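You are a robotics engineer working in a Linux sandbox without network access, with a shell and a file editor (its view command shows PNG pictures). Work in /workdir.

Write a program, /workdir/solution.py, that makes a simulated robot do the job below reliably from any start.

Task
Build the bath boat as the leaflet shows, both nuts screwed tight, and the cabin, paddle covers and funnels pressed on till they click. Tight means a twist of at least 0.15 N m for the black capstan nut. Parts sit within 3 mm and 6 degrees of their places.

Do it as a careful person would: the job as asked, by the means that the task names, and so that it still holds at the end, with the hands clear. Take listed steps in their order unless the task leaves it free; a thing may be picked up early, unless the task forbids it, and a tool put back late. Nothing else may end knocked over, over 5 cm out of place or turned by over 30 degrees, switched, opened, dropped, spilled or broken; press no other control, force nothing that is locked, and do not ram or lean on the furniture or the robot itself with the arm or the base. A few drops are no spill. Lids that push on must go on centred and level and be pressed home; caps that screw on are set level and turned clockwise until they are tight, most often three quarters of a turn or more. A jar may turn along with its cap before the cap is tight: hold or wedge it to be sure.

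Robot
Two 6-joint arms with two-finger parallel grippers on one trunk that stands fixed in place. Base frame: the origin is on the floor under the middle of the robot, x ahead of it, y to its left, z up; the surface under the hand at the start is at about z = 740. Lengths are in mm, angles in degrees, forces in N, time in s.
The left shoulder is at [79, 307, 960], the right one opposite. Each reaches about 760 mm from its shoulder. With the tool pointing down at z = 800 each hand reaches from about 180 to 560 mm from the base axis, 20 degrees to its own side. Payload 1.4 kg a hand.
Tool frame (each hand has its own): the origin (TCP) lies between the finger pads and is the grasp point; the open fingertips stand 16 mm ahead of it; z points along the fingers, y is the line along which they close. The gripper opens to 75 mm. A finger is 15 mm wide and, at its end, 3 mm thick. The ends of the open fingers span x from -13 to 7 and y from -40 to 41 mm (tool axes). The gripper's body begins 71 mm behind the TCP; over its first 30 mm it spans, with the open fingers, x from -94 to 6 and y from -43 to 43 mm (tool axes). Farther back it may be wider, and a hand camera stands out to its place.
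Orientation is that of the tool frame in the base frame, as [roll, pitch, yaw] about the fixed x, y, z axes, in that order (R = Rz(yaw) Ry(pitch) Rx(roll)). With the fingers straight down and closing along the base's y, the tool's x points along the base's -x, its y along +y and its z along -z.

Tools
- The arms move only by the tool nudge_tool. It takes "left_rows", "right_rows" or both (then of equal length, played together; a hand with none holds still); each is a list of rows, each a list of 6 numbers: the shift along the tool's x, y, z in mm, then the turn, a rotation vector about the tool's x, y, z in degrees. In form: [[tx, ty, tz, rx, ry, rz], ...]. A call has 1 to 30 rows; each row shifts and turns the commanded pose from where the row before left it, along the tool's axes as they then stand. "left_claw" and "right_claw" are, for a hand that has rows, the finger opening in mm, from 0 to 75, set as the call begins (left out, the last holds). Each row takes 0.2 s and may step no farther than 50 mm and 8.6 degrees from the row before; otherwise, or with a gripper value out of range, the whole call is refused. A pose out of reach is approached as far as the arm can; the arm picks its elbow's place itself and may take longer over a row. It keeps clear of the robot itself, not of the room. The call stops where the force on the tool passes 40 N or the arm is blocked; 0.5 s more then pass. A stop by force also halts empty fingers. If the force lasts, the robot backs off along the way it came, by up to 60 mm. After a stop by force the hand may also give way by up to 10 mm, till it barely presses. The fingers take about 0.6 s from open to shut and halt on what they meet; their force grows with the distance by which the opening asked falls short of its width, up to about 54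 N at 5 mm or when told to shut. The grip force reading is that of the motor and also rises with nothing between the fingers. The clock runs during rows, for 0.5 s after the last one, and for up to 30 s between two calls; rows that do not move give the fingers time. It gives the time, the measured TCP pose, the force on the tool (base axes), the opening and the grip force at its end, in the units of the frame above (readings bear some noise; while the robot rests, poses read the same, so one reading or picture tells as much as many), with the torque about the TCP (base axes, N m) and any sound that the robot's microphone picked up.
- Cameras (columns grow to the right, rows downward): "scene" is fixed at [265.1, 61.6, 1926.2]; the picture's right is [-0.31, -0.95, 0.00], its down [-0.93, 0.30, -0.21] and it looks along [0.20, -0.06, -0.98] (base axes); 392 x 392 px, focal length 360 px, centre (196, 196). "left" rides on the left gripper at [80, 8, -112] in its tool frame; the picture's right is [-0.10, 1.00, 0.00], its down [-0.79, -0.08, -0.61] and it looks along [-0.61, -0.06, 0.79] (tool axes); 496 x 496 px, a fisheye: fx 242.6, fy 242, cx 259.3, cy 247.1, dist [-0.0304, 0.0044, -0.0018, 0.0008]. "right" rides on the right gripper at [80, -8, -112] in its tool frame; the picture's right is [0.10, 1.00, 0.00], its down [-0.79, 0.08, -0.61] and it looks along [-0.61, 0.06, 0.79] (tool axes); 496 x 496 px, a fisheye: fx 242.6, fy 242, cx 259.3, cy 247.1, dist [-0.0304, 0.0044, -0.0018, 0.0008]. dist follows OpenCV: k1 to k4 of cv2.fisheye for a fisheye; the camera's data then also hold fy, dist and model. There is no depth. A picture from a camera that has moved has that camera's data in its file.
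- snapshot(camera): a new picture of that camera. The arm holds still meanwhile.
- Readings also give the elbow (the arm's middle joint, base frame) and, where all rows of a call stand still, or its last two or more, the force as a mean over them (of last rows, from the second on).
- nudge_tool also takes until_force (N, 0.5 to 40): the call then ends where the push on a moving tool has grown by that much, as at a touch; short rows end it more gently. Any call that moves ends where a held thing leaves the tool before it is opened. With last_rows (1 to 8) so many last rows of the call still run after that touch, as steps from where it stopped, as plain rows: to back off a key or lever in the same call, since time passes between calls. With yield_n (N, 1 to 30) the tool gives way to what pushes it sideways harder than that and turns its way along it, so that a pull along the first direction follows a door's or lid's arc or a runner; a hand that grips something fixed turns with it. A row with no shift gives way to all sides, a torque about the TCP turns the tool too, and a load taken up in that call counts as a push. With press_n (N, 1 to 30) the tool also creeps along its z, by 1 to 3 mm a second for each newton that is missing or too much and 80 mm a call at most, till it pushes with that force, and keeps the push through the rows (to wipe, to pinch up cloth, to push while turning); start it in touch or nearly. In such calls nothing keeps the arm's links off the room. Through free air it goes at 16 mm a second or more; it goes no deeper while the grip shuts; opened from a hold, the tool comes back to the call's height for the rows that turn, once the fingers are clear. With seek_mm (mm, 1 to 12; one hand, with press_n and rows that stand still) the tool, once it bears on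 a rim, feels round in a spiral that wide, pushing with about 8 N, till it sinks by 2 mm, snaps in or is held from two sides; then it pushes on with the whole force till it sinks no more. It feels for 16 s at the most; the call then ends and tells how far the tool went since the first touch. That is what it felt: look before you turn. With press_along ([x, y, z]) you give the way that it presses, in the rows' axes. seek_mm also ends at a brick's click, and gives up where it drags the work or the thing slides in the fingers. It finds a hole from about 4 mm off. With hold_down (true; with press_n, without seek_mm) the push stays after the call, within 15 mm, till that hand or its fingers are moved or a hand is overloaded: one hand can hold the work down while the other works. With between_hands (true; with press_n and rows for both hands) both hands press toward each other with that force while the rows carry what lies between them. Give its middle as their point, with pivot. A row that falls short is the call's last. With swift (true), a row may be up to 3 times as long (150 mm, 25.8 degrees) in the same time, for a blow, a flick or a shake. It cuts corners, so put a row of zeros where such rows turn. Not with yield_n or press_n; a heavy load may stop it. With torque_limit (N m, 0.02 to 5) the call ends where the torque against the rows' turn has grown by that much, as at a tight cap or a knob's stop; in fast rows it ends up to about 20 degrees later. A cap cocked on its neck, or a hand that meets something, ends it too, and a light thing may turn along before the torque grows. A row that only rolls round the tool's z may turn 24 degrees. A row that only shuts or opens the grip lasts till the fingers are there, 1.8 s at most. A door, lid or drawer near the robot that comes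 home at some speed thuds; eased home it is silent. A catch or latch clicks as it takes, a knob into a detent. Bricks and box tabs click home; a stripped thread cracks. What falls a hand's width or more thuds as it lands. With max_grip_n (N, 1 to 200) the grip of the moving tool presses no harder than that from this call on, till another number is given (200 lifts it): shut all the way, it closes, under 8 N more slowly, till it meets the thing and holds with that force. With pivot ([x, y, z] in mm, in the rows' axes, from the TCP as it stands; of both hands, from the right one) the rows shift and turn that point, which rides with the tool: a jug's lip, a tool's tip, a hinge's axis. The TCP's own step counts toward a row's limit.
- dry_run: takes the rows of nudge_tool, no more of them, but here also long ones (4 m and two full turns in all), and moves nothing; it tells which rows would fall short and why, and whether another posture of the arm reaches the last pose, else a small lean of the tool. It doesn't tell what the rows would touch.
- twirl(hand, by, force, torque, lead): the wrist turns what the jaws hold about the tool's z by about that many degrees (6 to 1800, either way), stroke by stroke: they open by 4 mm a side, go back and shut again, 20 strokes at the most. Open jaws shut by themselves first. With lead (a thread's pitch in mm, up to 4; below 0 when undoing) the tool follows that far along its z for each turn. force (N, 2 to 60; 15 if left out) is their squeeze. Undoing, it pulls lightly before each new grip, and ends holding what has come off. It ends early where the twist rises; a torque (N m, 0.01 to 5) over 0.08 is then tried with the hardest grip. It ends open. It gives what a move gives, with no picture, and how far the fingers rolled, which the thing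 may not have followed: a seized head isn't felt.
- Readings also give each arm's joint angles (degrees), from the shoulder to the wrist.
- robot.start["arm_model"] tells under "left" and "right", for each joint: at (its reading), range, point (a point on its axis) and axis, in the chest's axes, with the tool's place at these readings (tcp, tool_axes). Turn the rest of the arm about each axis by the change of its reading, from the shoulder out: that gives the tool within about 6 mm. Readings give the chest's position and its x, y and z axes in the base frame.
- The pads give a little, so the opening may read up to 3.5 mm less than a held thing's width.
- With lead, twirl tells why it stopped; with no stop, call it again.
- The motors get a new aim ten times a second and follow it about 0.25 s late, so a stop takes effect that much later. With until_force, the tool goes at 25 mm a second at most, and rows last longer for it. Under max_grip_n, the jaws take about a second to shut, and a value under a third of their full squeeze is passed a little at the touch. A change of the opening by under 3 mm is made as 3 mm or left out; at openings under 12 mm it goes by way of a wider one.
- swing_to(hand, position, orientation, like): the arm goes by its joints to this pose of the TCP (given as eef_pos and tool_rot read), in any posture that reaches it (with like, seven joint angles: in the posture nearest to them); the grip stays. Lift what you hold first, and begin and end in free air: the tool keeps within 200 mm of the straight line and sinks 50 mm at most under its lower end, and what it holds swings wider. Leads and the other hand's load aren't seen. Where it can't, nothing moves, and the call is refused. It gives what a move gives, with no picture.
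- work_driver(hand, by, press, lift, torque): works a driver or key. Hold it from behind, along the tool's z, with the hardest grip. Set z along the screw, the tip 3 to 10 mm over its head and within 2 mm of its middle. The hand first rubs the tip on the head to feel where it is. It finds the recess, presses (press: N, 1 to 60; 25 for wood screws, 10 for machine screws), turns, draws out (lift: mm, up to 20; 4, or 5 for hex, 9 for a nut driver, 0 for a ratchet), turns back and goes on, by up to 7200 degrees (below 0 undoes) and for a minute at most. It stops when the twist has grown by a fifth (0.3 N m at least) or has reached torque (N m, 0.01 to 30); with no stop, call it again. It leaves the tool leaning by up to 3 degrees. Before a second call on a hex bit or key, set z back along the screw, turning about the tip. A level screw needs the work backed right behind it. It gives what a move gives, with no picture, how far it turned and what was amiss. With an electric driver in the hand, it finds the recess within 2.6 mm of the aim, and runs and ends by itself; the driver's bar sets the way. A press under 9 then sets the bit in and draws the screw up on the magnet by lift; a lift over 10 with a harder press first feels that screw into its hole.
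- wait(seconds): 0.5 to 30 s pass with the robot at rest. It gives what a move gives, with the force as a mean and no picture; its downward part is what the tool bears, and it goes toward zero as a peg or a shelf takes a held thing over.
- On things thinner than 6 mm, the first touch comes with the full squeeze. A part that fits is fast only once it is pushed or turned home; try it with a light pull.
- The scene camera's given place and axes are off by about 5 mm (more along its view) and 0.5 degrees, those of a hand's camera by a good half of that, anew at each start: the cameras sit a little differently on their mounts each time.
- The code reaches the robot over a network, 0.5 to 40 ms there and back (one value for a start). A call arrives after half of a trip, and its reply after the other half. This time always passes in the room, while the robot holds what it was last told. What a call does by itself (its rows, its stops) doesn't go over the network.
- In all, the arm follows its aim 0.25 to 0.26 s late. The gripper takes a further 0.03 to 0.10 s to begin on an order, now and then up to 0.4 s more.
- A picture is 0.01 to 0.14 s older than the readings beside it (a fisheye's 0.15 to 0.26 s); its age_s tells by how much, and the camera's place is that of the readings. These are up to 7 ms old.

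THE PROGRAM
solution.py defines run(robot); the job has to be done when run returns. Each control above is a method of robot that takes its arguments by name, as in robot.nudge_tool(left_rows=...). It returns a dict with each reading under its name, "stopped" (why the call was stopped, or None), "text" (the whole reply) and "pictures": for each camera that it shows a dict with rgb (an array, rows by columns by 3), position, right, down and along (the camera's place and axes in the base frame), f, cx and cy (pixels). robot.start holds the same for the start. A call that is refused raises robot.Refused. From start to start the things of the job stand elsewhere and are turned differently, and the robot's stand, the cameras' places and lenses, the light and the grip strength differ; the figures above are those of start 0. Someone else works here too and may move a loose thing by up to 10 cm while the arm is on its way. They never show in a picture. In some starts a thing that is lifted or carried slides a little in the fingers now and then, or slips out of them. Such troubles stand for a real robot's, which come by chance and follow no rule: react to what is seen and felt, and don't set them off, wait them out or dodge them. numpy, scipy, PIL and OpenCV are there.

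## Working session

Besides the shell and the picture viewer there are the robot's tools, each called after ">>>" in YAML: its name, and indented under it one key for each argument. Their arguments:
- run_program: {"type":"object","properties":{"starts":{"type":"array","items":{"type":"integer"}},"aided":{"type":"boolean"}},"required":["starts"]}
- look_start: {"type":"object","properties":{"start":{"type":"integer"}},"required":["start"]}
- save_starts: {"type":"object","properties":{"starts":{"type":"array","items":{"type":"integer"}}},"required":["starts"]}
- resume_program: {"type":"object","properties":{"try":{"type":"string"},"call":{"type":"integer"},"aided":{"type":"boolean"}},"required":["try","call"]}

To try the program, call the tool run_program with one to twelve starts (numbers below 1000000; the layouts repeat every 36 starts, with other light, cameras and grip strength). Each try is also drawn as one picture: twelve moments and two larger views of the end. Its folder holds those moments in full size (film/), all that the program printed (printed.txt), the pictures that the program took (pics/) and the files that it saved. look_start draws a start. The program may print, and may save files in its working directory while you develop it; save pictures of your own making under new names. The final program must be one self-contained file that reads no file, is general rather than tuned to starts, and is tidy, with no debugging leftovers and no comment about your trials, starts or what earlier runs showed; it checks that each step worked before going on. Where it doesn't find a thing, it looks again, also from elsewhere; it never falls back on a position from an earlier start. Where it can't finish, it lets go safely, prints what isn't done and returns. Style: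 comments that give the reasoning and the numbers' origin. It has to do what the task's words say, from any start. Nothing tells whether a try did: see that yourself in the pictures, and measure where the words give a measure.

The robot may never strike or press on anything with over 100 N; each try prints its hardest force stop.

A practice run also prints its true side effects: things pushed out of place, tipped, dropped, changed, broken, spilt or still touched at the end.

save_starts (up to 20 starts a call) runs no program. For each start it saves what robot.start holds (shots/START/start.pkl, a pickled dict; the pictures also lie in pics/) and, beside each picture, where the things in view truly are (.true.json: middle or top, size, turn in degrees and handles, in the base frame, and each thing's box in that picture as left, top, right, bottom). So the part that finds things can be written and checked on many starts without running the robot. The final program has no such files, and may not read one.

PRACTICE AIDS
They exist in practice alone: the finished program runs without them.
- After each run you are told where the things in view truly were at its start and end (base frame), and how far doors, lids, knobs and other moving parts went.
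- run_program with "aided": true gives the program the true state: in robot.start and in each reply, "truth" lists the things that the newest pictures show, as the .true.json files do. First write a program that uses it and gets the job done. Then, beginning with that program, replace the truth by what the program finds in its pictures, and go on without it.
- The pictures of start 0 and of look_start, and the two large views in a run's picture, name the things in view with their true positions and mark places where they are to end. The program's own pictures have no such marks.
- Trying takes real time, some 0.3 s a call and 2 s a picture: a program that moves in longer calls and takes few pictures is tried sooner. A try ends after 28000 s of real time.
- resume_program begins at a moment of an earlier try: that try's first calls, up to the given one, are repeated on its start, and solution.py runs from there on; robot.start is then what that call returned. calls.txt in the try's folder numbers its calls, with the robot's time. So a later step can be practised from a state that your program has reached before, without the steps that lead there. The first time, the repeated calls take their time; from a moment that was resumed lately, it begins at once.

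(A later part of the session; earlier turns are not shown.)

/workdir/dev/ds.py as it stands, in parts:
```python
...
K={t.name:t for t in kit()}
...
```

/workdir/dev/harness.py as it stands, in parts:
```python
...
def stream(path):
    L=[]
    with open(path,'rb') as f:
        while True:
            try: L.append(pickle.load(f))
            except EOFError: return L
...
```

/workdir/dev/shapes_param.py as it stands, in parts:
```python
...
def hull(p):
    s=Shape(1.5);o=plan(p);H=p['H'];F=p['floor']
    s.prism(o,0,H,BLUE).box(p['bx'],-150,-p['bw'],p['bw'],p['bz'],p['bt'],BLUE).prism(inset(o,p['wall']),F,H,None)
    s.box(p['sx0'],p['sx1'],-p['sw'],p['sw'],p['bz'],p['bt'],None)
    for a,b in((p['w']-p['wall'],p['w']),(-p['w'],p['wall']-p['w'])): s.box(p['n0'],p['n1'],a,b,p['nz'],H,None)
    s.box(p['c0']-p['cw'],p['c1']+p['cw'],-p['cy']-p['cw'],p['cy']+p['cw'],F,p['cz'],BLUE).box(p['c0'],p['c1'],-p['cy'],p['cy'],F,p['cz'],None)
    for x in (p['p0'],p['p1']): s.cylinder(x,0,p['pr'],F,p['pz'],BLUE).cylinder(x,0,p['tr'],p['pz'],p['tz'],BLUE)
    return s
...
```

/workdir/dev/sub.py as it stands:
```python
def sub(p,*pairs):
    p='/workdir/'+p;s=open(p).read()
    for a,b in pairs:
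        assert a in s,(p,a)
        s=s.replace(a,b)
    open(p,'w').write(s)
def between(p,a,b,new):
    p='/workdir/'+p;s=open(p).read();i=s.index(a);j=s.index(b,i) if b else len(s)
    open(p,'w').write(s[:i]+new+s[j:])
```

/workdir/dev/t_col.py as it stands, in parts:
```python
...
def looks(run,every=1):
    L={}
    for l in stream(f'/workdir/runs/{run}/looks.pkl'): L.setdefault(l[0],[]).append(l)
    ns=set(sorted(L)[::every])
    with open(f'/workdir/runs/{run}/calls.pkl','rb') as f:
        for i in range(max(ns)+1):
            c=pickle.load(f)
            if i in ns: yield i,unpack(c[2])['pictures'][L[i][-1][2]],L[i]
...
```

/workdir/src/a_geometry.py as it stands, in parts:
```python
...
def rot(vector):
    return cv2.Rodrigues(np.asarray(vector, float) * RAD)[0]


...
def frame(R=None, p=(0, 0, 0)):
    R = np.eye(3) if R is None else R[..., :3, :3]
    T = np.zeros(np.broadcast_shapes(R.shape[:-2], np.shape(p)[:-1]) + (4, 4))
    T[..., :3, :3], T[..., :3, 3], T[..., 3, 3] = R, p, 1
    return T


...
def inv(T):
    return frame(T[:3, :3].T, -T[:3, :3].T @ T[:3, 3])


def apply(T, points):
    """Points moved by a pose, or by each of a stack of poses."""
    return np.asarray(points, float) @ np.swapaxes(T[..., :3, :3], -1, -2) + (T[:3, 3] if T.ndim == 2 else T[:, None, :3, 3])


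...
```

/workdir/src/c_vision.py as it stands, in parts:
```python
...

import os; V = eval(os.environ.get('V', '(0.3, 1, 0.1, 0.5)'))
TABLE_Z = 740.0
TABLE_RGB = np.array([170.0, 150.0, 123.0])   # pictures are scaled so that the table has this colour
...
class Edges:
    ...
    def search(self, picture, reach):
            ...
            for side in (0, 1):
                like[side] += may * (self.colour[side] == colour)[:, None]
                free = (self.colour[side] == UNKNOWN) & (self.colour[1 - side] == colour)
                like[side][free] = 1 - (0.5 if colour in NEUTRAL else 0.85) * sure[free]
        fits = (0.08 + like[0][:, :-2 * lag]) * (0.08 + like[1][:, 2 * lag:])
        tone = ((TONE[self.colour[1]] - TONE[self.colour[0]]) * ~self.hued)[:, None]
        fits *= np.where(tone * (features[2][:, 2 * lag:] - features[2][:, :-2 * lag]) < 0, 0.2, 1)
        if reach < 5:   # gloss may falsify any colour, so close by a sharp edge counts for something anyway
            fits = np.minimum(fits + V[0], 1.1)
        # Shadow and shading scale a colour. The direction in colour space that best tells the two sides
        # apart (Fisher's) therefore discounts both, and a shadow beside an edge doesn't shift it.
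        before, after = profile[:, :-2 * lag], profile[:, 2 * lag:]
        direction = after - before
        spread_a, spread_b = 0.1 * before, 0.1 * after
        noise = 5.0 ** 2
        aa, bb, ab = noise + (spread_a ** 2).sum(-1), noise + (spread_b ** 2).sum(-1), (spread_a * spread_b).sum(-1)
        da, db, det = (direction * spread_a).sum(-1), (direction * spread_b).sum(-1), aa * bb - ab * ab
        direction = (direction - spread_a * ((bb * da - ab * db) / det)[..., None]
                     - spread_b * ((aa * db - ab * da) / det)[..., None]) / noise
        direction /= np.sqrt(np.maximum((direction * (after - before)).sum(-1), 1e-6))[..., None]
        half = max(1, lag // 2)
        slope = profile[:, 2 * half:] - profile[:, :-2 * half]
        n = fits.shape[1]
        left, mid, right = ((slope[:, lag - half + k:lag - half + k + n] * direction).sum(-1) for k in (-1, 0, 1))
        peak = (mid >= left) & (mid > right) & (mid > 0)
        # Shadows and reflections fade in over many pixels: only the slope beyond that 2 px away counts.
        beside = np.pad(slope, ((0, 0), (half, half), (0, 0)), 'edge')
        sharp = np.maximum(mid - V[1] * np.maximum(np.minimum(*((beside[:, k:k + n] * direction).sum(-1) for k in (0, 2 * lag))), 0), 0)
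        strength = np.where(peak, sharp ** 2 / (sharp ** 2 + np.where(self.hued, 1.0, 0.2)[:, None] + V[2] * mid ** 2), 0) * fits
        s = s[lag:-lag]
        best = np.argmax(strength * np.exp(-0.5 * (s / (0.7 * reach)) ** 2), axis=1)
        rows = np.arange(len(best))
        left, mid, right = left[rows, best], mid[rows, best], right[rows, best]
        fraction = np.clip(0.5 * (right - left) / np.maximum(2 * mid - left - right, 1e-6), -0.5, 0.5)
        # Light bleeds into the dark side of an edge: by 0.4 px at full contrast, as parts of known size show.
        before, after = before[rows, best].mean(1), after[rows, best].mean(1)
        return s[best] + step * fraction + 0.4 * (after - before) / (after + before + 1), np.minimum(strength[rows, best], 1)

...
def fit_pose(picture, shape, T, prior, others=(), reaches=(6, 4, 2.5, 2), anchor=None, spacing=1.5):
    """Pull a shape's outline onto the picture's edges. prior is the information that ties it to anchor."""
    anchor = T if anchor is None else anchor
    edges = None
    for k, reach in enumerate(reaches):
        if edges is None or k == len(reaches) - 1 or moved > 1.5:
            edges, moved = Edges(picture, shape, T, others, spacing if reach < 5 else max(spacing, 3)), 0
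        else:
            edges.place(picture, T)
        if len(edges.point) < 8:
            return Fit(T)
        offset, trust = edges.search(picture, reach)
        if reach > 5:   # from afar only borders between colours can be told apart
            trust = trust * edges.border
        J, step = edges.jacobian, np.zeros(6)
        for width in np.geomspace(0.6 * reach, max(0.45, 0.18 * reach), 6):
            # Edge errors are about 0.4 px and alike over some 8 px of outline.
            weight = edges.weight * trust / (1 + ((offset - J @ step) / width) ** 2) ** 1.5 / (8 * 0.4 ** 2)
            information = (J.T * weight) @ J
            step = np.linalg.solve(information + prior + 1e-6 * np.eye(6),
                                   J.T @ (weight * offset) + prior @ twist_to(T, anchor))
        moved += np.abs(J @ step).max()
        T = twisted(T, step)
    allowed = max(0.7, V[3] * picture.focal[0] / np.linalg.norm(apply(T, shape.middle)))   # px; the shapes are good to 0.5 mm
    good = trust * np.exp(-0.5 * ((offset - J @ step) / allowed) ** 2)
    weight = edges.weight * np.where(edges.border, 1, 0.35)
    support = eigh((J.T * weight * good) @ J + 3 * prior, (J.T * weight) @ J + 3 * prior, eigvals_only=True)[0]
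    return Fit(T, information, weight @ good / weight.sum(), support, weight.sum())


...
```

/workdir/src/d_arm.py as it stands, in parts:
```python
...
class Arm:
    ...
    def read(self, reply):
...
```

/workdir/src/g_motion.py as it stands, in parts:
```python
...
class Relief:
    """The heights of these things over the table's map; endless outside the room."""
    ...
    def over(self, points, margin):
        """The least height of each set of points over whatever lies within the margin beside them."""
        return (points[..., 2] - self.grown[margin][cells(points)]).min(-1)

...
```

```bash
cd /workdir/dev && export OMP_NUM_THREADS=1 && python3 - <<'E'
from sub import sub, between
sub('src/c_vision.py',("import os; V = eval(os.environ.get('V', '(0.3, 1, 0.1, 0.5)'))\n",""),("fits + V[0]","fits + 0.3"),("V[3] * picture","0.5 * picture"))
between('src/c_vision.py',"        # Shadows and reflections fade in","        s = s[lag:-lag]","        strength = np.where(peak, mid ** 2 / (mid ** 2 + np.where(self.hued, 1.0, 0.2)[:, None]), 0) * fits\n")
E
cd /workdir; for s in 0 1 2 3 5 7; do echo "start $s cpu $(grep -h '   cpu' runs/026_start$s/log.txt | awk '{s+=$2} END {print s}') calls $(wc -l < runs/026_start$s/calls.txt) snaps $(grep -c snapshot runs/026_start$s/calls.txt) $(tail -1 runs/026_start$s/calls.txt | cut -c1-60)"; done; grep -h "SETBACK" runs/02[56]_start*/log.txt | cut -c1-90 | sort | uniq -c | sort -rn; grep -n "slipped\|left the tool" runs/02[56]_start*/log.txt | cut -c1-150
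```

```text
start 0 cpu 211 calls 1108 snaps 307 1108 2179.9 s snapshot
start 1 cpu 50 calls 296 snaps 99 296 592.0 s nudge_tool
start 2 cpu 112 calls 879 snaps 288 879 1823.7 s snapshot
start 3 cpu 45 calls 210 snaps 78 210 439.2 s nudge_tool
start 5 cpu 151 calls 1116 snaps 317 1116 2234.4 s snapshot
start 7 cpu 185 calls 696 snaps 230 696 1530.6 s snapshot
     13   SETBACK no way to put down the wheels
     10   SETBACK no way to put down the ballast bar
      9   SETBACK the boat is not where it was
      6   SETBACK the second nut is nowhere to be seen
      6   SETBACK the deck is nowhere to be seen
      5   SETBACK the ballast bar is not where it was
      4   SETBACK the first nut is not where it was
      2   SETBACK the ballast bar is nowhere to be seen
      1   SETBACK the wheels does not go on
      1   SETBACK the second nut is not on the boat
      1   SETBACK the green cover is not where it was
      1   SETBACK the green cover does not go on
      1   SETBACK the fingers missed the second nut
      1   SETBACK the fingers missed the ballast bar
      1   SETBACK the deck does not go on
      1   SETBACK the cabin slipped out of the fingers
      1   SETBACK the cabin is not where it was
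      1   SETBACK the ballast bar does not sit right
      1   SETBACK the ballast bar does not go on
      1   SETBACK the arm fell short
      1   SETBACK stopped in row 13 (right hand): the held thing left the tool; the commanded pose
      1   SETBACK out of reach
runs/025_start1/log.txt:10:  #72 {'stopped': 'stopped in row 13 (right hand): the held thing left the tool; the commanded pose is now the measured one
runs/025_start1/log.txt:11:  SETBACK stopped in row 13 (right hand): the held thing left the tool; the commanded pose is now the measured one
runs/025_start1/log.txt:12:  SETBACK the cabin slipped out of the fingers
```

```bash
cd /workdir; python3 - <<'E'
import re,glob
for f in sorted(glob.glob('runs/026_start*/log.txt')):
    L=open(f).read().split('\n');name=None;last=None;out=[]
    for l in L:
        if l.startswith(' insert'): name=l.split(' lean')[0].split()[-1];last=None
        if l.startswith('   home'): last=l
        if l.startswith('   down'): last=l
        if l.startswith('  TRUE') and last:
            v=[float(x) for x in re.findall(r'-?\d+\.?\d*',last)];t=[float(x) for x in re.findall(r'-?\d+\.?\d*',l)]
            out.append(f'{name[:5]}{last[3]} {v[2]:.1f}/{v[5]:.0f}N>{t[2]:.1f}');last=None
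    print(f[-9],' | '.join(out))
E
```

```text
0 ruddeh 0.9/1N>0.4 | wheelh 0.8/3N>0.2 | barh -0.0/4N>3.4 | deckh 0.9/2N>0.9 | nuth 10.2/8N>0.0 | nuth 8.5/4N>0.0 | cabinh 3.8/8N>0.0 | coverh 5.9/8N>0.5 | coverh 4.0/9N>0.5 | roofh 0.6/1N>0.7 | funneh 5.9/7N>0.5 | funneh 4.0/8N>0.5 | wheelh 0.4/3N>0.5 | ringh 4.8/9N>0.4 | masth 1.1/3N>0.0
1 ruddeh 2.1/5N>0.4 | wheelh -1.2/1N>0.2
2 ruddeh 0.7/2N>0.4 | wheelh -0.4/3N>0.2 | barh 3.0/7N>0.4 | nutd -6.5/0N>0.0
3 ruddeh 1.5/2N>0.4
5 ruddeh 0.8/1N>0.4 | wheelh 4.2/7N>0.2 | deckh 17.0/8N>0.9 | nuth 7.4/2N>0.0 | nutd -6.4/1N>0.0 | cabinh 5.0/11N>0.0 | coverh 5.1/12N>0.5 | coverh 4.7/9N>0.5 | roofh 3.1/8N>0.7 | funneh 5.4/8N>0.5 | funneh 5.9/8N>0.5 | wheelh -0.3/3N>0.5 | ringh 4.0/9N>0.4 | masth 3.7/8N>0.0
7 ruddeh 1.4/1N>0.4 | wheelh 1.1/3N>0.2 | bard -4.9/-1N>0.4 | nutd -5.7/1N>0.0 | nuth 6.7/3N>0.0
```

```bash
cd /workdir; awk '/^== 4 /,/^== 7 /' runs/026_start0/log.txt | cut -c1-130 | grep -v "see " | head -70; echo; awk '/^== 5 /,/^== 6 /' runs/026_start5/log.txt | cut -c1-130 | tail -22; for s in 0 5; do grep "^==" runs/026_start$s/log.txt | awk '{printf "%s:%s ", $3, $NF}'; echo; done
```

```text
== 4 ballast bar call 168
 pick ballast bar right at [ 291. -373.] lean 10 w 17.6 skew 0 cost 4.2 call 168
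  held: span 17.8 pinch [-1.5  0.3 12.2] planned [-0.  0.  8.] turned [ 0.3 -4.7  0.3]
 put ballast bar at [ 424. -256.] lean 15 call 178
 pick ballast bar right at [ 422. -255.] lean 10 w 17.6 skew 0 cost 1.1 call 187
  held: span 17.5 pinch [ 2.3  0.  12.2] planned [ 0.  0. 11.] turned [-0.1  2.8 -0.2]
 insert ballast bar lean 13 call 197
   hover [0. 0.] [-3.6  2.5 -0.4] [ 2.6  1.  -0.8] [-0.2 -0.1  1.2]
   hover [0. 0.] [ 1.2  1.1 -1.8] [ 0.7 -0.2  0.1] [ 0.6  0.7 -0.7]
   hover [0. 0.] [ 0.1 -0.   0.2] [-0.1 -0.1  0.2] [ 0.3 -0.1 -0.6]
   down [-0.8 -1.3 -3. ] [ 0.3 -0.   0.1]
   home [-0.9 -1.4  3.3] [-0.6 -0.8  2.1]
   home [-0.8 -1.3  3.5] [-0.3 -0.4  3.3]
   home [-0.  -0.3  2. ] [0.1 0.8 4.4]
   home [ 0.3  0.2 -0. ] [-0.9 -0.1  4.4]
   misfit [-0.4 -1.8 -0.9  1.4  0.5  1.5]
  TRUE ballast bar [-3.5  0.7  3.4] yaw 1.0 tilt 7 hull [403.0, -3.0, 770.0] 80.0
   cpu 4
== 5 deck call 218
 pick deck right at [ 648. -199.] lean 30 w 35.8 skew 0 cost 8.8 call 218
  held: span 35.0 pinch [ 2.2 -0.1 14. ] planned [ 0.   0.  13.5] turned [-0.   0.4  0.1]
 put deck at [ 568. -268.] lean 30 call 228
 pick deck right at [ 568. -269.] lean 0 w 30.0 skew 0 cost 1.1 call 237
  held: span 30.4 pinch [ 0.1 -0.1  9.4] planned [ 0.  0. 11.] turned [-0.1  0.  -0.2]
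 insert deck lean 0 call 247
   hover [0. 0.] [-0.8 -1.6 -6.1] [-0.   0.4  0. ] [ 1.2  0.8 -0.6]
   hover [0. 0.] [-0.2  1.1  7.9] [-0.1 -0.2  0.1] [ 0.8  0.9 -0.3]
   down [-0.  -0.1 -4.9] [-0.3 -0.2 -0.6]
   home [ 0.5 -0.2  4.6] [ 0.6  0.4 -0.2]
   home [ 0.5 -0.3  0.9] [0.7 1.  2.3]
  SETBACK out of reach
   misfit [ 0.1  0.2 -0.3  0.4  0.8 -0.2]
  TRUE deck [ 0.3 -0.   0.9] yaw 0.0 tilt 0 hull [402.0, -3.0, 770.0] 80.0
   cpu 4
== 6 first nut call 264
 pick first nut left at [575. 121.] lean 20 w 26 skew 0 cost 1.2 call 264
  SETBACK the first nut is not where it was
 find first nut call 276
  found at [574. 121. 750.] up [0. 0. 1.] call 280
 pick first nut left at [574. 121.] lean 20 w 26 skew 0 cost 1.3 call 280
  held: span 26.6 pinch [ 0.2 -0.   5.4] planned [0. 0. 8.] turned [-0.   1.4  0. ]
 insert first nut lean 21 call 290
   hover [0. 0.] [-2.1  1.4  2.5] [ 0.4 -0.3 -0.1] [-0.3  0.2  0.8]
   hover [0. 0.] [2.4 0.2 4. ] [ 0.1 -0.2 -0.3] [ 0.4 -0.6  0.9]
   hover [0. 0.] [-0.6  0.1  2.1] [0.5 0.4 0. ] [-1.3  1.   0.5]
   down [ 0.8 -1.7  2.4] [ 1.4 -1.   5.3]
   hover [0.2 0. ] [-0.3 -0.4  4. ] [ 0.3  0.2 -0.2] [-0.1 -0.1  0.5]
   down [ 0.7 -1.9  2.1] [0.3 0.3 4.9]
   hover [0.2 0.2] [ 0.9 -0.2  4.3] [ 0.  -0.   0.2] [ 0.1 -0.2  0.3]
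   down [ 0.4  0.4 -1.8] [0.3 0.1 2. ]
   hover [0.2 0.2] [2.6 0.3 3.2] [ 0.1 -0.2  0.2] [ 0.8 -0.2  0.6]
   hover [0.2 0.2] [-1.   0.2  1.5] [0.3 0.  0. ] [ 0.2 -0.3  0.4]
   down [-0.3 -0.3  0.2] [ 0.1 -0.   1.4]
   hover [0.2 0.2] [ 1.3 -1.6  5.3] [-0. -0. -0.] [ 0.3 -0.3  1. ]
   hover [0.2 0.2] [-0.4  0.2  3.8] [-0.1  0.2 -0.3] [-0.6  0.5  0.2]
   down [-0.5  0.2  0.3] [-0.   0.8  2.6]
   hover [0.2 0.2] [ 0.2 -0.7  3.8] [ 0.  -0.3  0. ] [ 0.5 -0.6  0.8]
   down [ 0.4 -1.6  1.7] [-0.6  1.2  4.1]
   hover [0.2 0.5] [-1.5 -2.   3.6] [ 0.  -0.2 -0.1] [ 0.  -0.3  0.8]
   hover [0.2 0.5] [0.4 0.6 3.3] [ 0.   0.2 -0.1] [-0.4 -0.2  0.6]
   down [0.6 0.4 0.3] [-0.6  1.   1.8]
   hover [0.2 0. ] [1.5 0.9 2.8] [0.2 0.2 0. ] [-0.2 -0.2  0.5]
   hover [0.2 0. ] [-0.4  0.2  0.4] [ 0.3 -0.   0.1] [-0.1  0.1  0.6]
   down [ 0.1  0.7 -1.8] [0.  0.2 0.6]
   hover [0.5 0. ] [1.8 0.2 2.9] [0.3 0.1 0.1] [ 0.3 -1.   0.5]
   hover [0.5 0. ] [ 1.7 -0.5  3.3] [0.1 0.  0. ] [ 0.6 -0.9  0.7]
   down [ 2.1 -0.6  3.2] [ 1.4 -0.5  6.4]
   hover [0.5 0. ] [0.4 1.1 2.8] [-0.  -0.   0.3] [ 0.7 -0.8  0.6]
   down [ 0.5  0.9 -3.2] [ 0.5 -0.8  1.2]
   home [0.7 0.3 9.3] [-0.  -0.7  4.3]

 pick deck left at [425. 367.] lean 0 w 30.0 skew 0 cost 1.0 call 386
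  #388 see deck 0.88/0.80/834
  #390 see deck 0.90/0.72/604
  #394 see deck 0.84/0.52/679
  held: span 30.4 pinch [-0.7  0.  10.7] planned [ 0.  0. 11.] turned [ 0.2 -0.3  0.3]
 insert deck lean 0 call 394
  #397 see deck 0.81/0.69/592 hull! 0.00/0.00/0
  #399 see deck 0.82/0.72/631 hull 0.78/0.60/297
  #401 see deck 0.78/0.73/596 hull! 0.00/0.00/0
   hover [0. 0.] [-0.8  0.1  2.8] [-1.   0.1 -0.2] [-2.   1.5  0.8]
   down [-0.7 -0.1  2.2] [ 1.5 -2.4  7. ]
  #404 see deck 0.76/0.71/627 hull! 0.41/0.43/6
   hover [0. 0.] [-1.7 -1.9  1.3] [ 0.6 -0.1 -0.1] [ 0.2 -0.6 -0.3]
  #406 see deck 0.77/0.71/609 hull! 0.00/0.00/0
   hover [0. 0.] [-0.2  0.5  1. ] [0.3 0.2 0. ] [ 1.2 -1.1  1.5]
   down [ 0.2 -0.2 -4.2] [ 0.4 -0.5 -0.2]
   home [ 0.5  0.1 17. ] [ 2.6 -3.1  8. ]
  #413 see hull 0.85/0.66/53 deck 0.87/0.74/684
   misfit [-0.1  0.   0.5  0.1  0.5  0.3]
  TRUE deck [-1.  -0.7  0.9] yaw 0.0 tilt 0 hull [399.0, 1.0, 770.0] -91.0
   cpu 7
== 6 first nut call 413
survey:0 moor:63 rudder:98 wheels:139 ballast:168 deck:218 first:264 second:421 cabin:534 green:591 red:765 roof:819 first:843 second:890 wheelhouse:1037 life:1062 mast:1087 
survey:0 moor:62 rudder:109 wheels:148 ballast:171 deck:335 first:413 second:523 cabin:633 green:711 red:778 roof:861 first:905 second:982 wheelhouse:1040 life:1063 mast:1089 
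```

```bash
cd /workdir; grep -h -B1 -A1 "misfit" runs/026_start[05]/log.txt | grep -A0 "misfit" | head -0; python3 - <<'E'
import re,glob
for f in sorted(glob.glob('runs/026_start[05]/log.txt')):
    L=open(f).read().split('\n');out=[]
    for l in L:
        if l.startswith('=='): name=' '.join(l.split()[2:4])
        if any(k in name for k in('cabin','cover','funnel')):
            if 'misfit' in l: out.append('\n'+name+l[9:])
            if 'pushed' in l: out.append(l.split()[2]+'N:'+re.findall(r'-?\d+\.\d*',l)[2]+'/'+re.findall(r'-?\d+\.\d*',l)[5])
    print(f[-9],' '.join(out))
E
awk '/^== 5 /,/^== 6 /' runs/026_start7/log.txt | cut -c1-150 | head -40;  awk '/^== 5 /,/^== 6 /' runs/026_start2/log.txt | cut -c1-150 | head -30
```

```text
0 
cabin call [ 0.4  0.   1.7 -0.2 -0.6 -0.1] 10N:-2./14.5 18N:-4.9/20.4 
green cover [-0.1 -0.6  2.   0.1  1.2 -0.5] 10N:-0.2/14.7 18N:-2./20.9 
red cover [ 0.1  0.1  0.2 -0.8 -0.7  0.1] 10N:-0.4/13.9 18N:-4.1/20.4 
first funnel [ 0.  -0.6  2.3 -0.   0.8 -0. ] 10N:-3./15.1 
second funnel [ 0.   0.3  1.7  0.1 -0.  -0. ] 10N:-4.3/14.
5 
cabin call [-0.4  0.4  2.3 -0.1  0.6 -0.1] 10N:-1.8/16. 18N:-3.7/21.7 
green cover [ 0.2  0.1  0.5 -0.1 -0.7 -0.3] 10N:-0.4/16.1 18N:-2.3/23.1 
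red cover [-0.  -0.6  2.1 -0.6  1.6 -1.1] 10N:-1.6/13.7 18N:-3.9/20.6 
first funnel [ 0.2 -0.   2.8  0.2  0.1 -0. ] 10N:-2.3/12.8 18N:-4.2/20.1 
second funnel [ 0.2 -0.4  2.4 -0.1  0.3 -0. ] 10N:-2.3/13.2
== 5 deck call 216
 pick deck right at [604.  -3.] lean 30 w 35.8 skew 0 cost 14.3 call 216
  #218 see deck 0.91/0.75/831
  #220 see deck 0.91/0.71/853
  #224 see deck 0.78/0.67/896
  held: span 34.9 pinch [ 0.6 -0.1 12.7] planned [ 0.   0.  13.5] turned [0.1 0.4 0.4]
 put deck at [568.   8.] lean 30 call 224
  #226 see deck 0.77/0.64/891
  #232 see deck 0.91/0.75/821
 pick deck left at [571.   9.] lean 30 w 30.0 skew 0 cost 6.5 call 232
  #235 see deck 0.87/0.66/592
  #239 see deck 0.85/0.69/573
  #245 see deck 0.91/0.70/629
  held: span 30.6 pinch [ 0.8 -0.1 12.4] planned [-0.  0. 11.] turned [ 0.1 -0.   0. ]
 put deck at [496. 344.] lean 30 call 245
  #249 see deck 0.90/0.71/617
  #259 see deck! 0.26/0.02/557
 find deck call 259
  SETBACK the deck is nowhere to be seen
 find deck call 290
  SETBACK the deck is nowhere to be seen
 find deck call 322
  SETBACK the deck is nowhere to be seen
 find deck call 354
  SETBACK the deck is nowhere to be seen
 find deck call 386
  SETBACK the deck is nowhere to be seen
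 find deck call 418
  #436 {'heard': 'thud'}
  SETBACK the deck is nowhere to be seen
 find deck call 450
  found at [605. 273. 750.] up [0. 0. 1.] call 455
 pick deck left at [605. 273.] lean 20 w 30.0 skew 0 cost 1.9 call 455
  #457 see deck 0.79/0.61/667
  #459 see deck 0.76/0.50/662
  #464 see deck 0.87/0.64/704
  held: span 30.6 pinch [-0.1 -0.1 11.4] planned [-0.  0. 11.] turned [0.1 0.9 0.1]
 insert deck lean 21 call 464
  #466 see deck 0.77/0.54/701 hull! 0.00/0.00/0
  #468 see deck 0.86/0.72/688 hull! 0.00/0.00/0
== 5 deck call 232
 pick deck left at [504.  33.] lean 20 w 30.0 skew 0 cost 1.9 call 232
  #235 see deck 0.89/0.77/707
  #237 see deck 0.86/0.68/745
  #243 see deck 0.84/0.56/713
  held: span 30.6 pinch [ 0.2 -0.  11. ] planned [ 0.  0. 11.] turned [ 0.  -0.1  0.1]
 insert deck lean 20 call 243
  #245 see deck 0.85/0.61/633 hull! 0.00/0.00/0
  #247 see deck 0.84/0.57/648 hull! 0.00/0.00/0
  SETBACK the boat is not where it was
 find hull call 249
  found at [386.  -5. 770.] up [0. 0. 1.] call 256
 insert deck lean 20 call 256
  #260 see deck 0.83/0.64/655 hull! 0.00/0.00/0
  #262 see deck 0.84/0.58/681 hull! 0.00/0.00/0
  SETBACK the boat is not where it was
 find hull call 264
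  found at [386.  -5. 770.] up [0. 0. 1.] call 271
 put deck at [ 256. -148.] lean 20 call 271
  #274 see deck 0.82/0.74/678
  #280 see deck 0.88/0.66/699
 pick deck right at [ 254. -148.] lean 0 w 30.0 skew 0 cost 1.1 call 280
  #283 see deck 0.88/0.77/770
  #285 see deck 0.89/0.78/631
  #289 see deck 0.80/0.40/652
  held: span 30.6 pinch [-0.2  0.   8.6] planned [ 0.  0. 11.] turned [-0.4 -0.2  0.1]
 insert deck lean 0 call 289
  #291 see deck 0.87/0.77/561 hull! 0.61/0.46/5
  #293 see deck 0.84/0.75/635 hull 0.89/0.29/206
  #295 see deck 0.84/0.77/550 hull! 0.00/0.00/0
```

```bash
cd /workdir/dev; export OMP_NUM_THREADS=1; cat cl.py ds.py tools.py; python3 cl.py 026_start7 244 266 deck hull | cut -c1-220
```

```text
# python3 cl.py RUN a b [names]: calls with pose, force, truth
from tools import *
run,a,b=sys.argv[1],int(sys.argv[2]),int(sys.argv[3]);side=None
with open(f'/workdir/runs/{run}/calls.pkl','rb') as f:
    for i in range(b+1):
        n,kw,r=pickle.load(f)
        side=kw.get('hand') or kw.get('camera') or ('left' if 'left_rows' in kw else 'right')
        if i<a: continue
        if n=='snapshot':
            print(i,'snap',' '.join(f"{k} {t['centre']} y{t['yaw']:.0f} t{t['tilt']}" for k in sys.argv[4:] for t in r.get('truth',[]) if k in t['name']))
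        else: print(i,n[:5],side[0],len(kw.get(side+'_rows',[])),r[side+'_eef_pos'],r[side+'_tool_rot'],'F',r.get(side+'_mean force',r[side+'_force']),'w',r[side+'_grip_width'],r['stopped'] or '',r.get('heard') or '')
# index of recorded looks with truth: python3 ds.py RUNPREFIX
from tools import *
import glob,os
K={t.name:t for t in kit()}
def index(run):
    f=f'/workdir/tmp/ix_{run}.pkl'
    if os.path.exists(f): return pickle.load(open(f,'rb'))
    L={}
    for l in stream(f'/workdir/runs/{run}/looks.pkl'): L.setdefault(l[0],[]).append(l)
    D=[];i=-1
    with open(f'/workdir/runs/{run}/calls.pkl','rb') as g:
        while True:
            pos=g.tell();i+=1
            try: n,kw,r=pickle.load(g)
            except EOFError: break
            if i in L: D.append(dict(run=run,n=i,pos=pos,looks=L[i],truth=r.get('truth') or []))
    pickle.dump(D,open(f,'wb'));return D
def picture(d):
    _,T,side,mount,op,_,_,_,_,poses=d['looks'][-1][:10]
    with open(f"/workdir/runs/{d['run']}/calls.pkl",'rb') as g: g.seek(d['pos']);r=unpack(pickle.load(g)[2])
    st=pickle.load(open(sorted(glob.glob(f"/workdir/runs/{d['run']}/state*.pkl"))[0],'rb'))
    p=Picture(r['pictures'][side],st['table'][side]);p.T=T
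    p.hand=[(hand_shapes(op),inv(mount)),(HAND_BODY,inv(mount))];p.poses=poses;p.mount=mount
    return p
def true_of(d,name):
    _,T,side,mount,op,_,_,_,_,poses=d['looks'][-1][:10]
    est=apply(T@poses[name],K[name].shape.middle)
    c=[t for t in d['truth'] if name in NAMES.get(t['name'],())]
    return (min(c,key=lambda t:np.linalg.norm(t['centre']-est)),est) if c else (None,est)
def held(d,name):
    _,T,side,mount,op,_,_,_,_,poses=d['looks'][-1][:10]
    return d['looks'][0][5]==name and any(abs(op-p[2])<3 and np.linalg.norm(apply(mount@poses[name],p[0])-[0,0,10])<14 for p in K[name].pinches)
def runs(prefix): return [os.path.basename(x) for x in sorted(glob.glob(f'/workdir/runs/{prefix}*'))]
if __name__=='__main__':
  for run in runs(sys.argv[1]):
    last=None;o=[]
    for d in index(run):
        name=d['looks'][0][5]
        if not held(d,name): last=None;continue
        t,est=true_of(d,name)
        if t is None: continue
        l=d['looks'][-1];tool=l[1]@inv(l[3]);p=apply(inv(tool),t['centre']);E=l[3]@l[9][name]
        if last is not None and last[0]==name:
            dE=twist_to(last[2],E);dm=apply(E,K[name].shape.middle)-apply(last[2],K[name].shape.middle)
            if np.linalg.norm(dm)>1.5 or abs(dE[4])>3: print(run[4:],d['n'],name,'est',dm.round(1),dE[3:].round(1),'true',(p-last[1]).round(0),'tilt',last[3],t['tilt'])
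        last=name,p,E,t['tilt']
from vis import *
from harness import *
from j_job import *
NAMES={'blue boat hull':['hull'],'steel ballast bar':['ballast bar'],'orange paddle wheels':['wheels'],'yellow rudder':['rudder'],'brown boat deck':['deck'],'teal cabin roof':['roof'],'cream wheelhouse':['wheelhouse'],'white mast':['mast'],'life ring':['life ring'],'black capstan nut':['first nut','second nut'],'red paddle cover':['red cover'],'green paddle cover':['green cover'],'white boat cabin':['cabin'],'yellow boat funnel':['first funnel','second funnel']}
def load(s):
    j=pickle.load(open(f'/workdir/tmp/job{s}.pkl','rb'))
    for p in j.pictures:
        p.rgb=p.raw.astype(np.float32)*(TABLE_RGB/p.table).astype(np.float32);p.rgb/=p.lighting()[...,None]
        p.T=p.arm.pose_at(p.q+p.play*np.eye(6)[0])@p.arm.mount
    return j
def truths(s):
    D={}
    for t in truth(s):
        D[[n for n in NAMES[t['name']] if n not in D][0]]=t
    return D
def true_poses(t,thing):
    c=np.array(t['centre']);n=thing.name;Z=turn(z=t['yaw']);Rs=[Z]
    if 'cover' in n: Rs=[Z,Z@turn(z=180)]
    if t['tilt']>20:
        if 'funnel' in n: Rs=[turn(z=a)@turn(y=90) for a in range(0,360,15)]
        else: Rs=[Z@turn(x=a*t['tilt']) for a in(1,-1)]
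    return [frame(R,c)@shift(*-thing.shape.middle) for R in Rs]
244 nudge l 9 [564.0, 21.2, 787.6] [176.7, -30.8, -89.5] F [-0.06, -0.07, -1.87] w 30.6  
245 snap deck [562.0, 21.0, 773.0] y90 t2 hull [384.0, -12.0, 770.0] y-84 t0
246 nudge l 30 [509.5, 178.8, 863.3] [-178.8, -0.9, -178.8] F [4.1, -0.9, -1.0] w 30.6  
247 nudge l 30 [486.3, 335.8, 837.2] [179.6, -25.9, 97.3] F [0.7, -2.1, -0.6] w 30.6  
248 nudge l 8 [491.6, 345.6, 783.3] [-177.4, -28.0, 88.4] F [0.15, -0.37, -0.26] w 30.6  
249 snap deck [491.0, 341.0, 774.0] y-89 t1 hull [326.0, 22.0, 770.0] y-73 t0
250 nudge l 4 [487.2, 350.1, 761.7] [-176.4, -29.0, 87.9] F [0.05, -0.31, 0.17] w 30.6  
251 nudge l 3 [487.6, 347.3, 762.3] [-176.4, -29.1, 87.5] F [0.27, 0.37, -1.2] w 30.6  
252 nudge l 3 [488.2, 347.6, 763.0] [-176.6, -29.4, 87.5] F [1.23, -0.26, -1.78] w 30.6  
253 nudge l 3 [487.4, 351.1, 762.8] [-176.7, -29.4, 87.8] F [1.17, -0.31, -1.7] w 30.6  
254 nudge l 3 [491.9, 348.0, 767.1] [-177.1, -29.6, 87.6] F [-0.71, 0.25, -1.24] w 30.6  
255 nudge l 9 [491.5, 346.3, 760.4] [-177.2, -29.1, 87.6] F [0.44, -0.07, 2.96] w 30.6  
256 nudge l 2 [491.5, 346.1, 760.2] [-177.2, -29.1, 87.6] F [0.55, -0.03, 1.66] w 43.4  
257 nudge l 9 [489.6, 320.6, 799.0] [-176.4, -28.6, 87.3] F [-0.44, 0.17, -2.27] w 43.4  
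258 swing l 0 [489.6, 320.7, 799.0] [-176.4, -28.6, 87.3] F [-0.2, -0.1, -1.1] w 43.4  
259 snap deck [489.0, 319.0, 788.0] y-90 t1 hull [326.0, 22.0, 770.0] y-73 t0
260 nudge l 10 [491.6, 292.6, 881.1] [-178.0, -17.6, 98.0] F [0.47, -0.12, -1.8] w 43.4  
261 snap deck [492.0, 286.0, 870.0] y-81 t12 hull [326.0, 22.0, 770.0] y-73 t0
262 nudge l 21 [426.4, 355.0, 883.6] [162.0, 4.1, 83.8] F [1.62, 0.06, -0.99] w 43.4  
263 snap deck [427.0, 348.0, 877.0] y-106 t38 hull [326.0, 22.0, 770.0] y-73 t0
264 nudge l 27 [443.8, 345.6, 898.9] [-166.9, 9.1, -134.5] F [-1.41, -0.59, -0.98] w 43.4  
265 snap deck [452.0, 350.0, 892.0] y56 t42 hull [326.0, 22.0, 770.0] y-73 t0
266 nudge l 14 [392.0, 173.0, 957.0] [-178.3, 15.4, 159.3] F [0.25, -0.22, -1.7] w 43.4  
```

```bash
cd /workdir/dev; export OMP_NUM_THREADS=1; cat > t_v.py <<'E'
from ds import *
run='026_start7';C=stream(f'/workdir/runs/{run}/calls.pkl')[:250]
L=[l for l in stream(f'/workdir/runs/{run}/looks.pkl') if l[0]==245][-1]
_,T,side,mount,op,_,_,_,_,poses=L
def rp(r): return frame(Rotation.from_euler('xyz',r['left_tool_rot'],degrees=True).as_matrix(),r['left_eef_pos'])
A=rp(C[244][2]);corr=inv(A)@T@inv(mount);inhand=mount@poses['deck']
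things=[]
for k,P in poses.items():
    if k!='deck': K[k].T=T@P;things.append(K[k])
rel=Relief(things,None);hull=Relief([K['hull']],None);print(K['hull'].T[:3,3])
i=0
for n in (246,247,248):
    for r in C[n][1]['left_rows']:
        A=A@frame(rot(r[3:]),r[:3]);P=apply(A@corr@inhand,K['deck'].shape.skeleton);i+=1
        if i%3==0: print(n,A[:3,3].round(),'low',P[np.argmin(P[:,2])].round(),'clear',rel.over(P,14).round(),hull.over(P,2).round())
E
python3 t_v.py
```

```text
[390.84 -31.75 740.08]
246 [549.  23. 808.] low [ 583. -131.  774.] clear 34.0 34.0
246 [528.  47. 815.] low [ 527. -109.  772.] clear 32.0 32.0
246 [498.  69. 805.] low [468. -81. 755.] clear -27.0 -21.0
246 [490.  87. 803.] low [435. -55. 748.] clear -40.0 -31.0
246 [492. 100. 811.] low [368.  18. 751.] clear -42.0 -13.0
246 [493. 114. 818.] low [363.  51. 749.] clear -48.0 -21.0
246 [495. 129. 823.] low [361.  86. 746.] clear -53.0 -31.0
246 [496. 144. 826.] low [361. 123. 743.] clear -53.0 -33.0
246 [499. 166. 829.] low [366. 174. 739.] clear -53.0 -39.0
246 [509. 181. 859.] low [387. 209. 759.] clear -32.0 19.0
247 [518. 197. 889.] low [409. 245. 781.] clear 22.0 41.0
247 [506. 217. 891.] low [382. 215. 788.] clear 41.0 48.0
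247 [493. 237. 891.] low [363. 260. 796.] clear 56.0 56.0
247 [488. 255. 886.] low [360. 300. 798.] clear 58.0 58.0
247 [487. 272. 880.] low [364. 338. 797.] clear 57.0 57.0
247 [486. 287. 871.] low [372. 374. 797.] clear 57.0 57.0
247 [486. 302. 862.] low [382. 407. 796.] clear 46.0 56.0
247 [486. 315. 851.] low [394. 437. 795.] clear 37.0 55.0
247 [486. 328. 840.] low [409. 463. 794.] clear 36.0 54.0
247 [486. 339. 829.] low [499. 494. 791.] clear 36.0 51.0
248 [486. 349. 819.] low [518. 503. 784.] clear 36.0 44.0
248 [484. 349. 765.] low [516. 503. 731.] clear -17.0 -9.0
```

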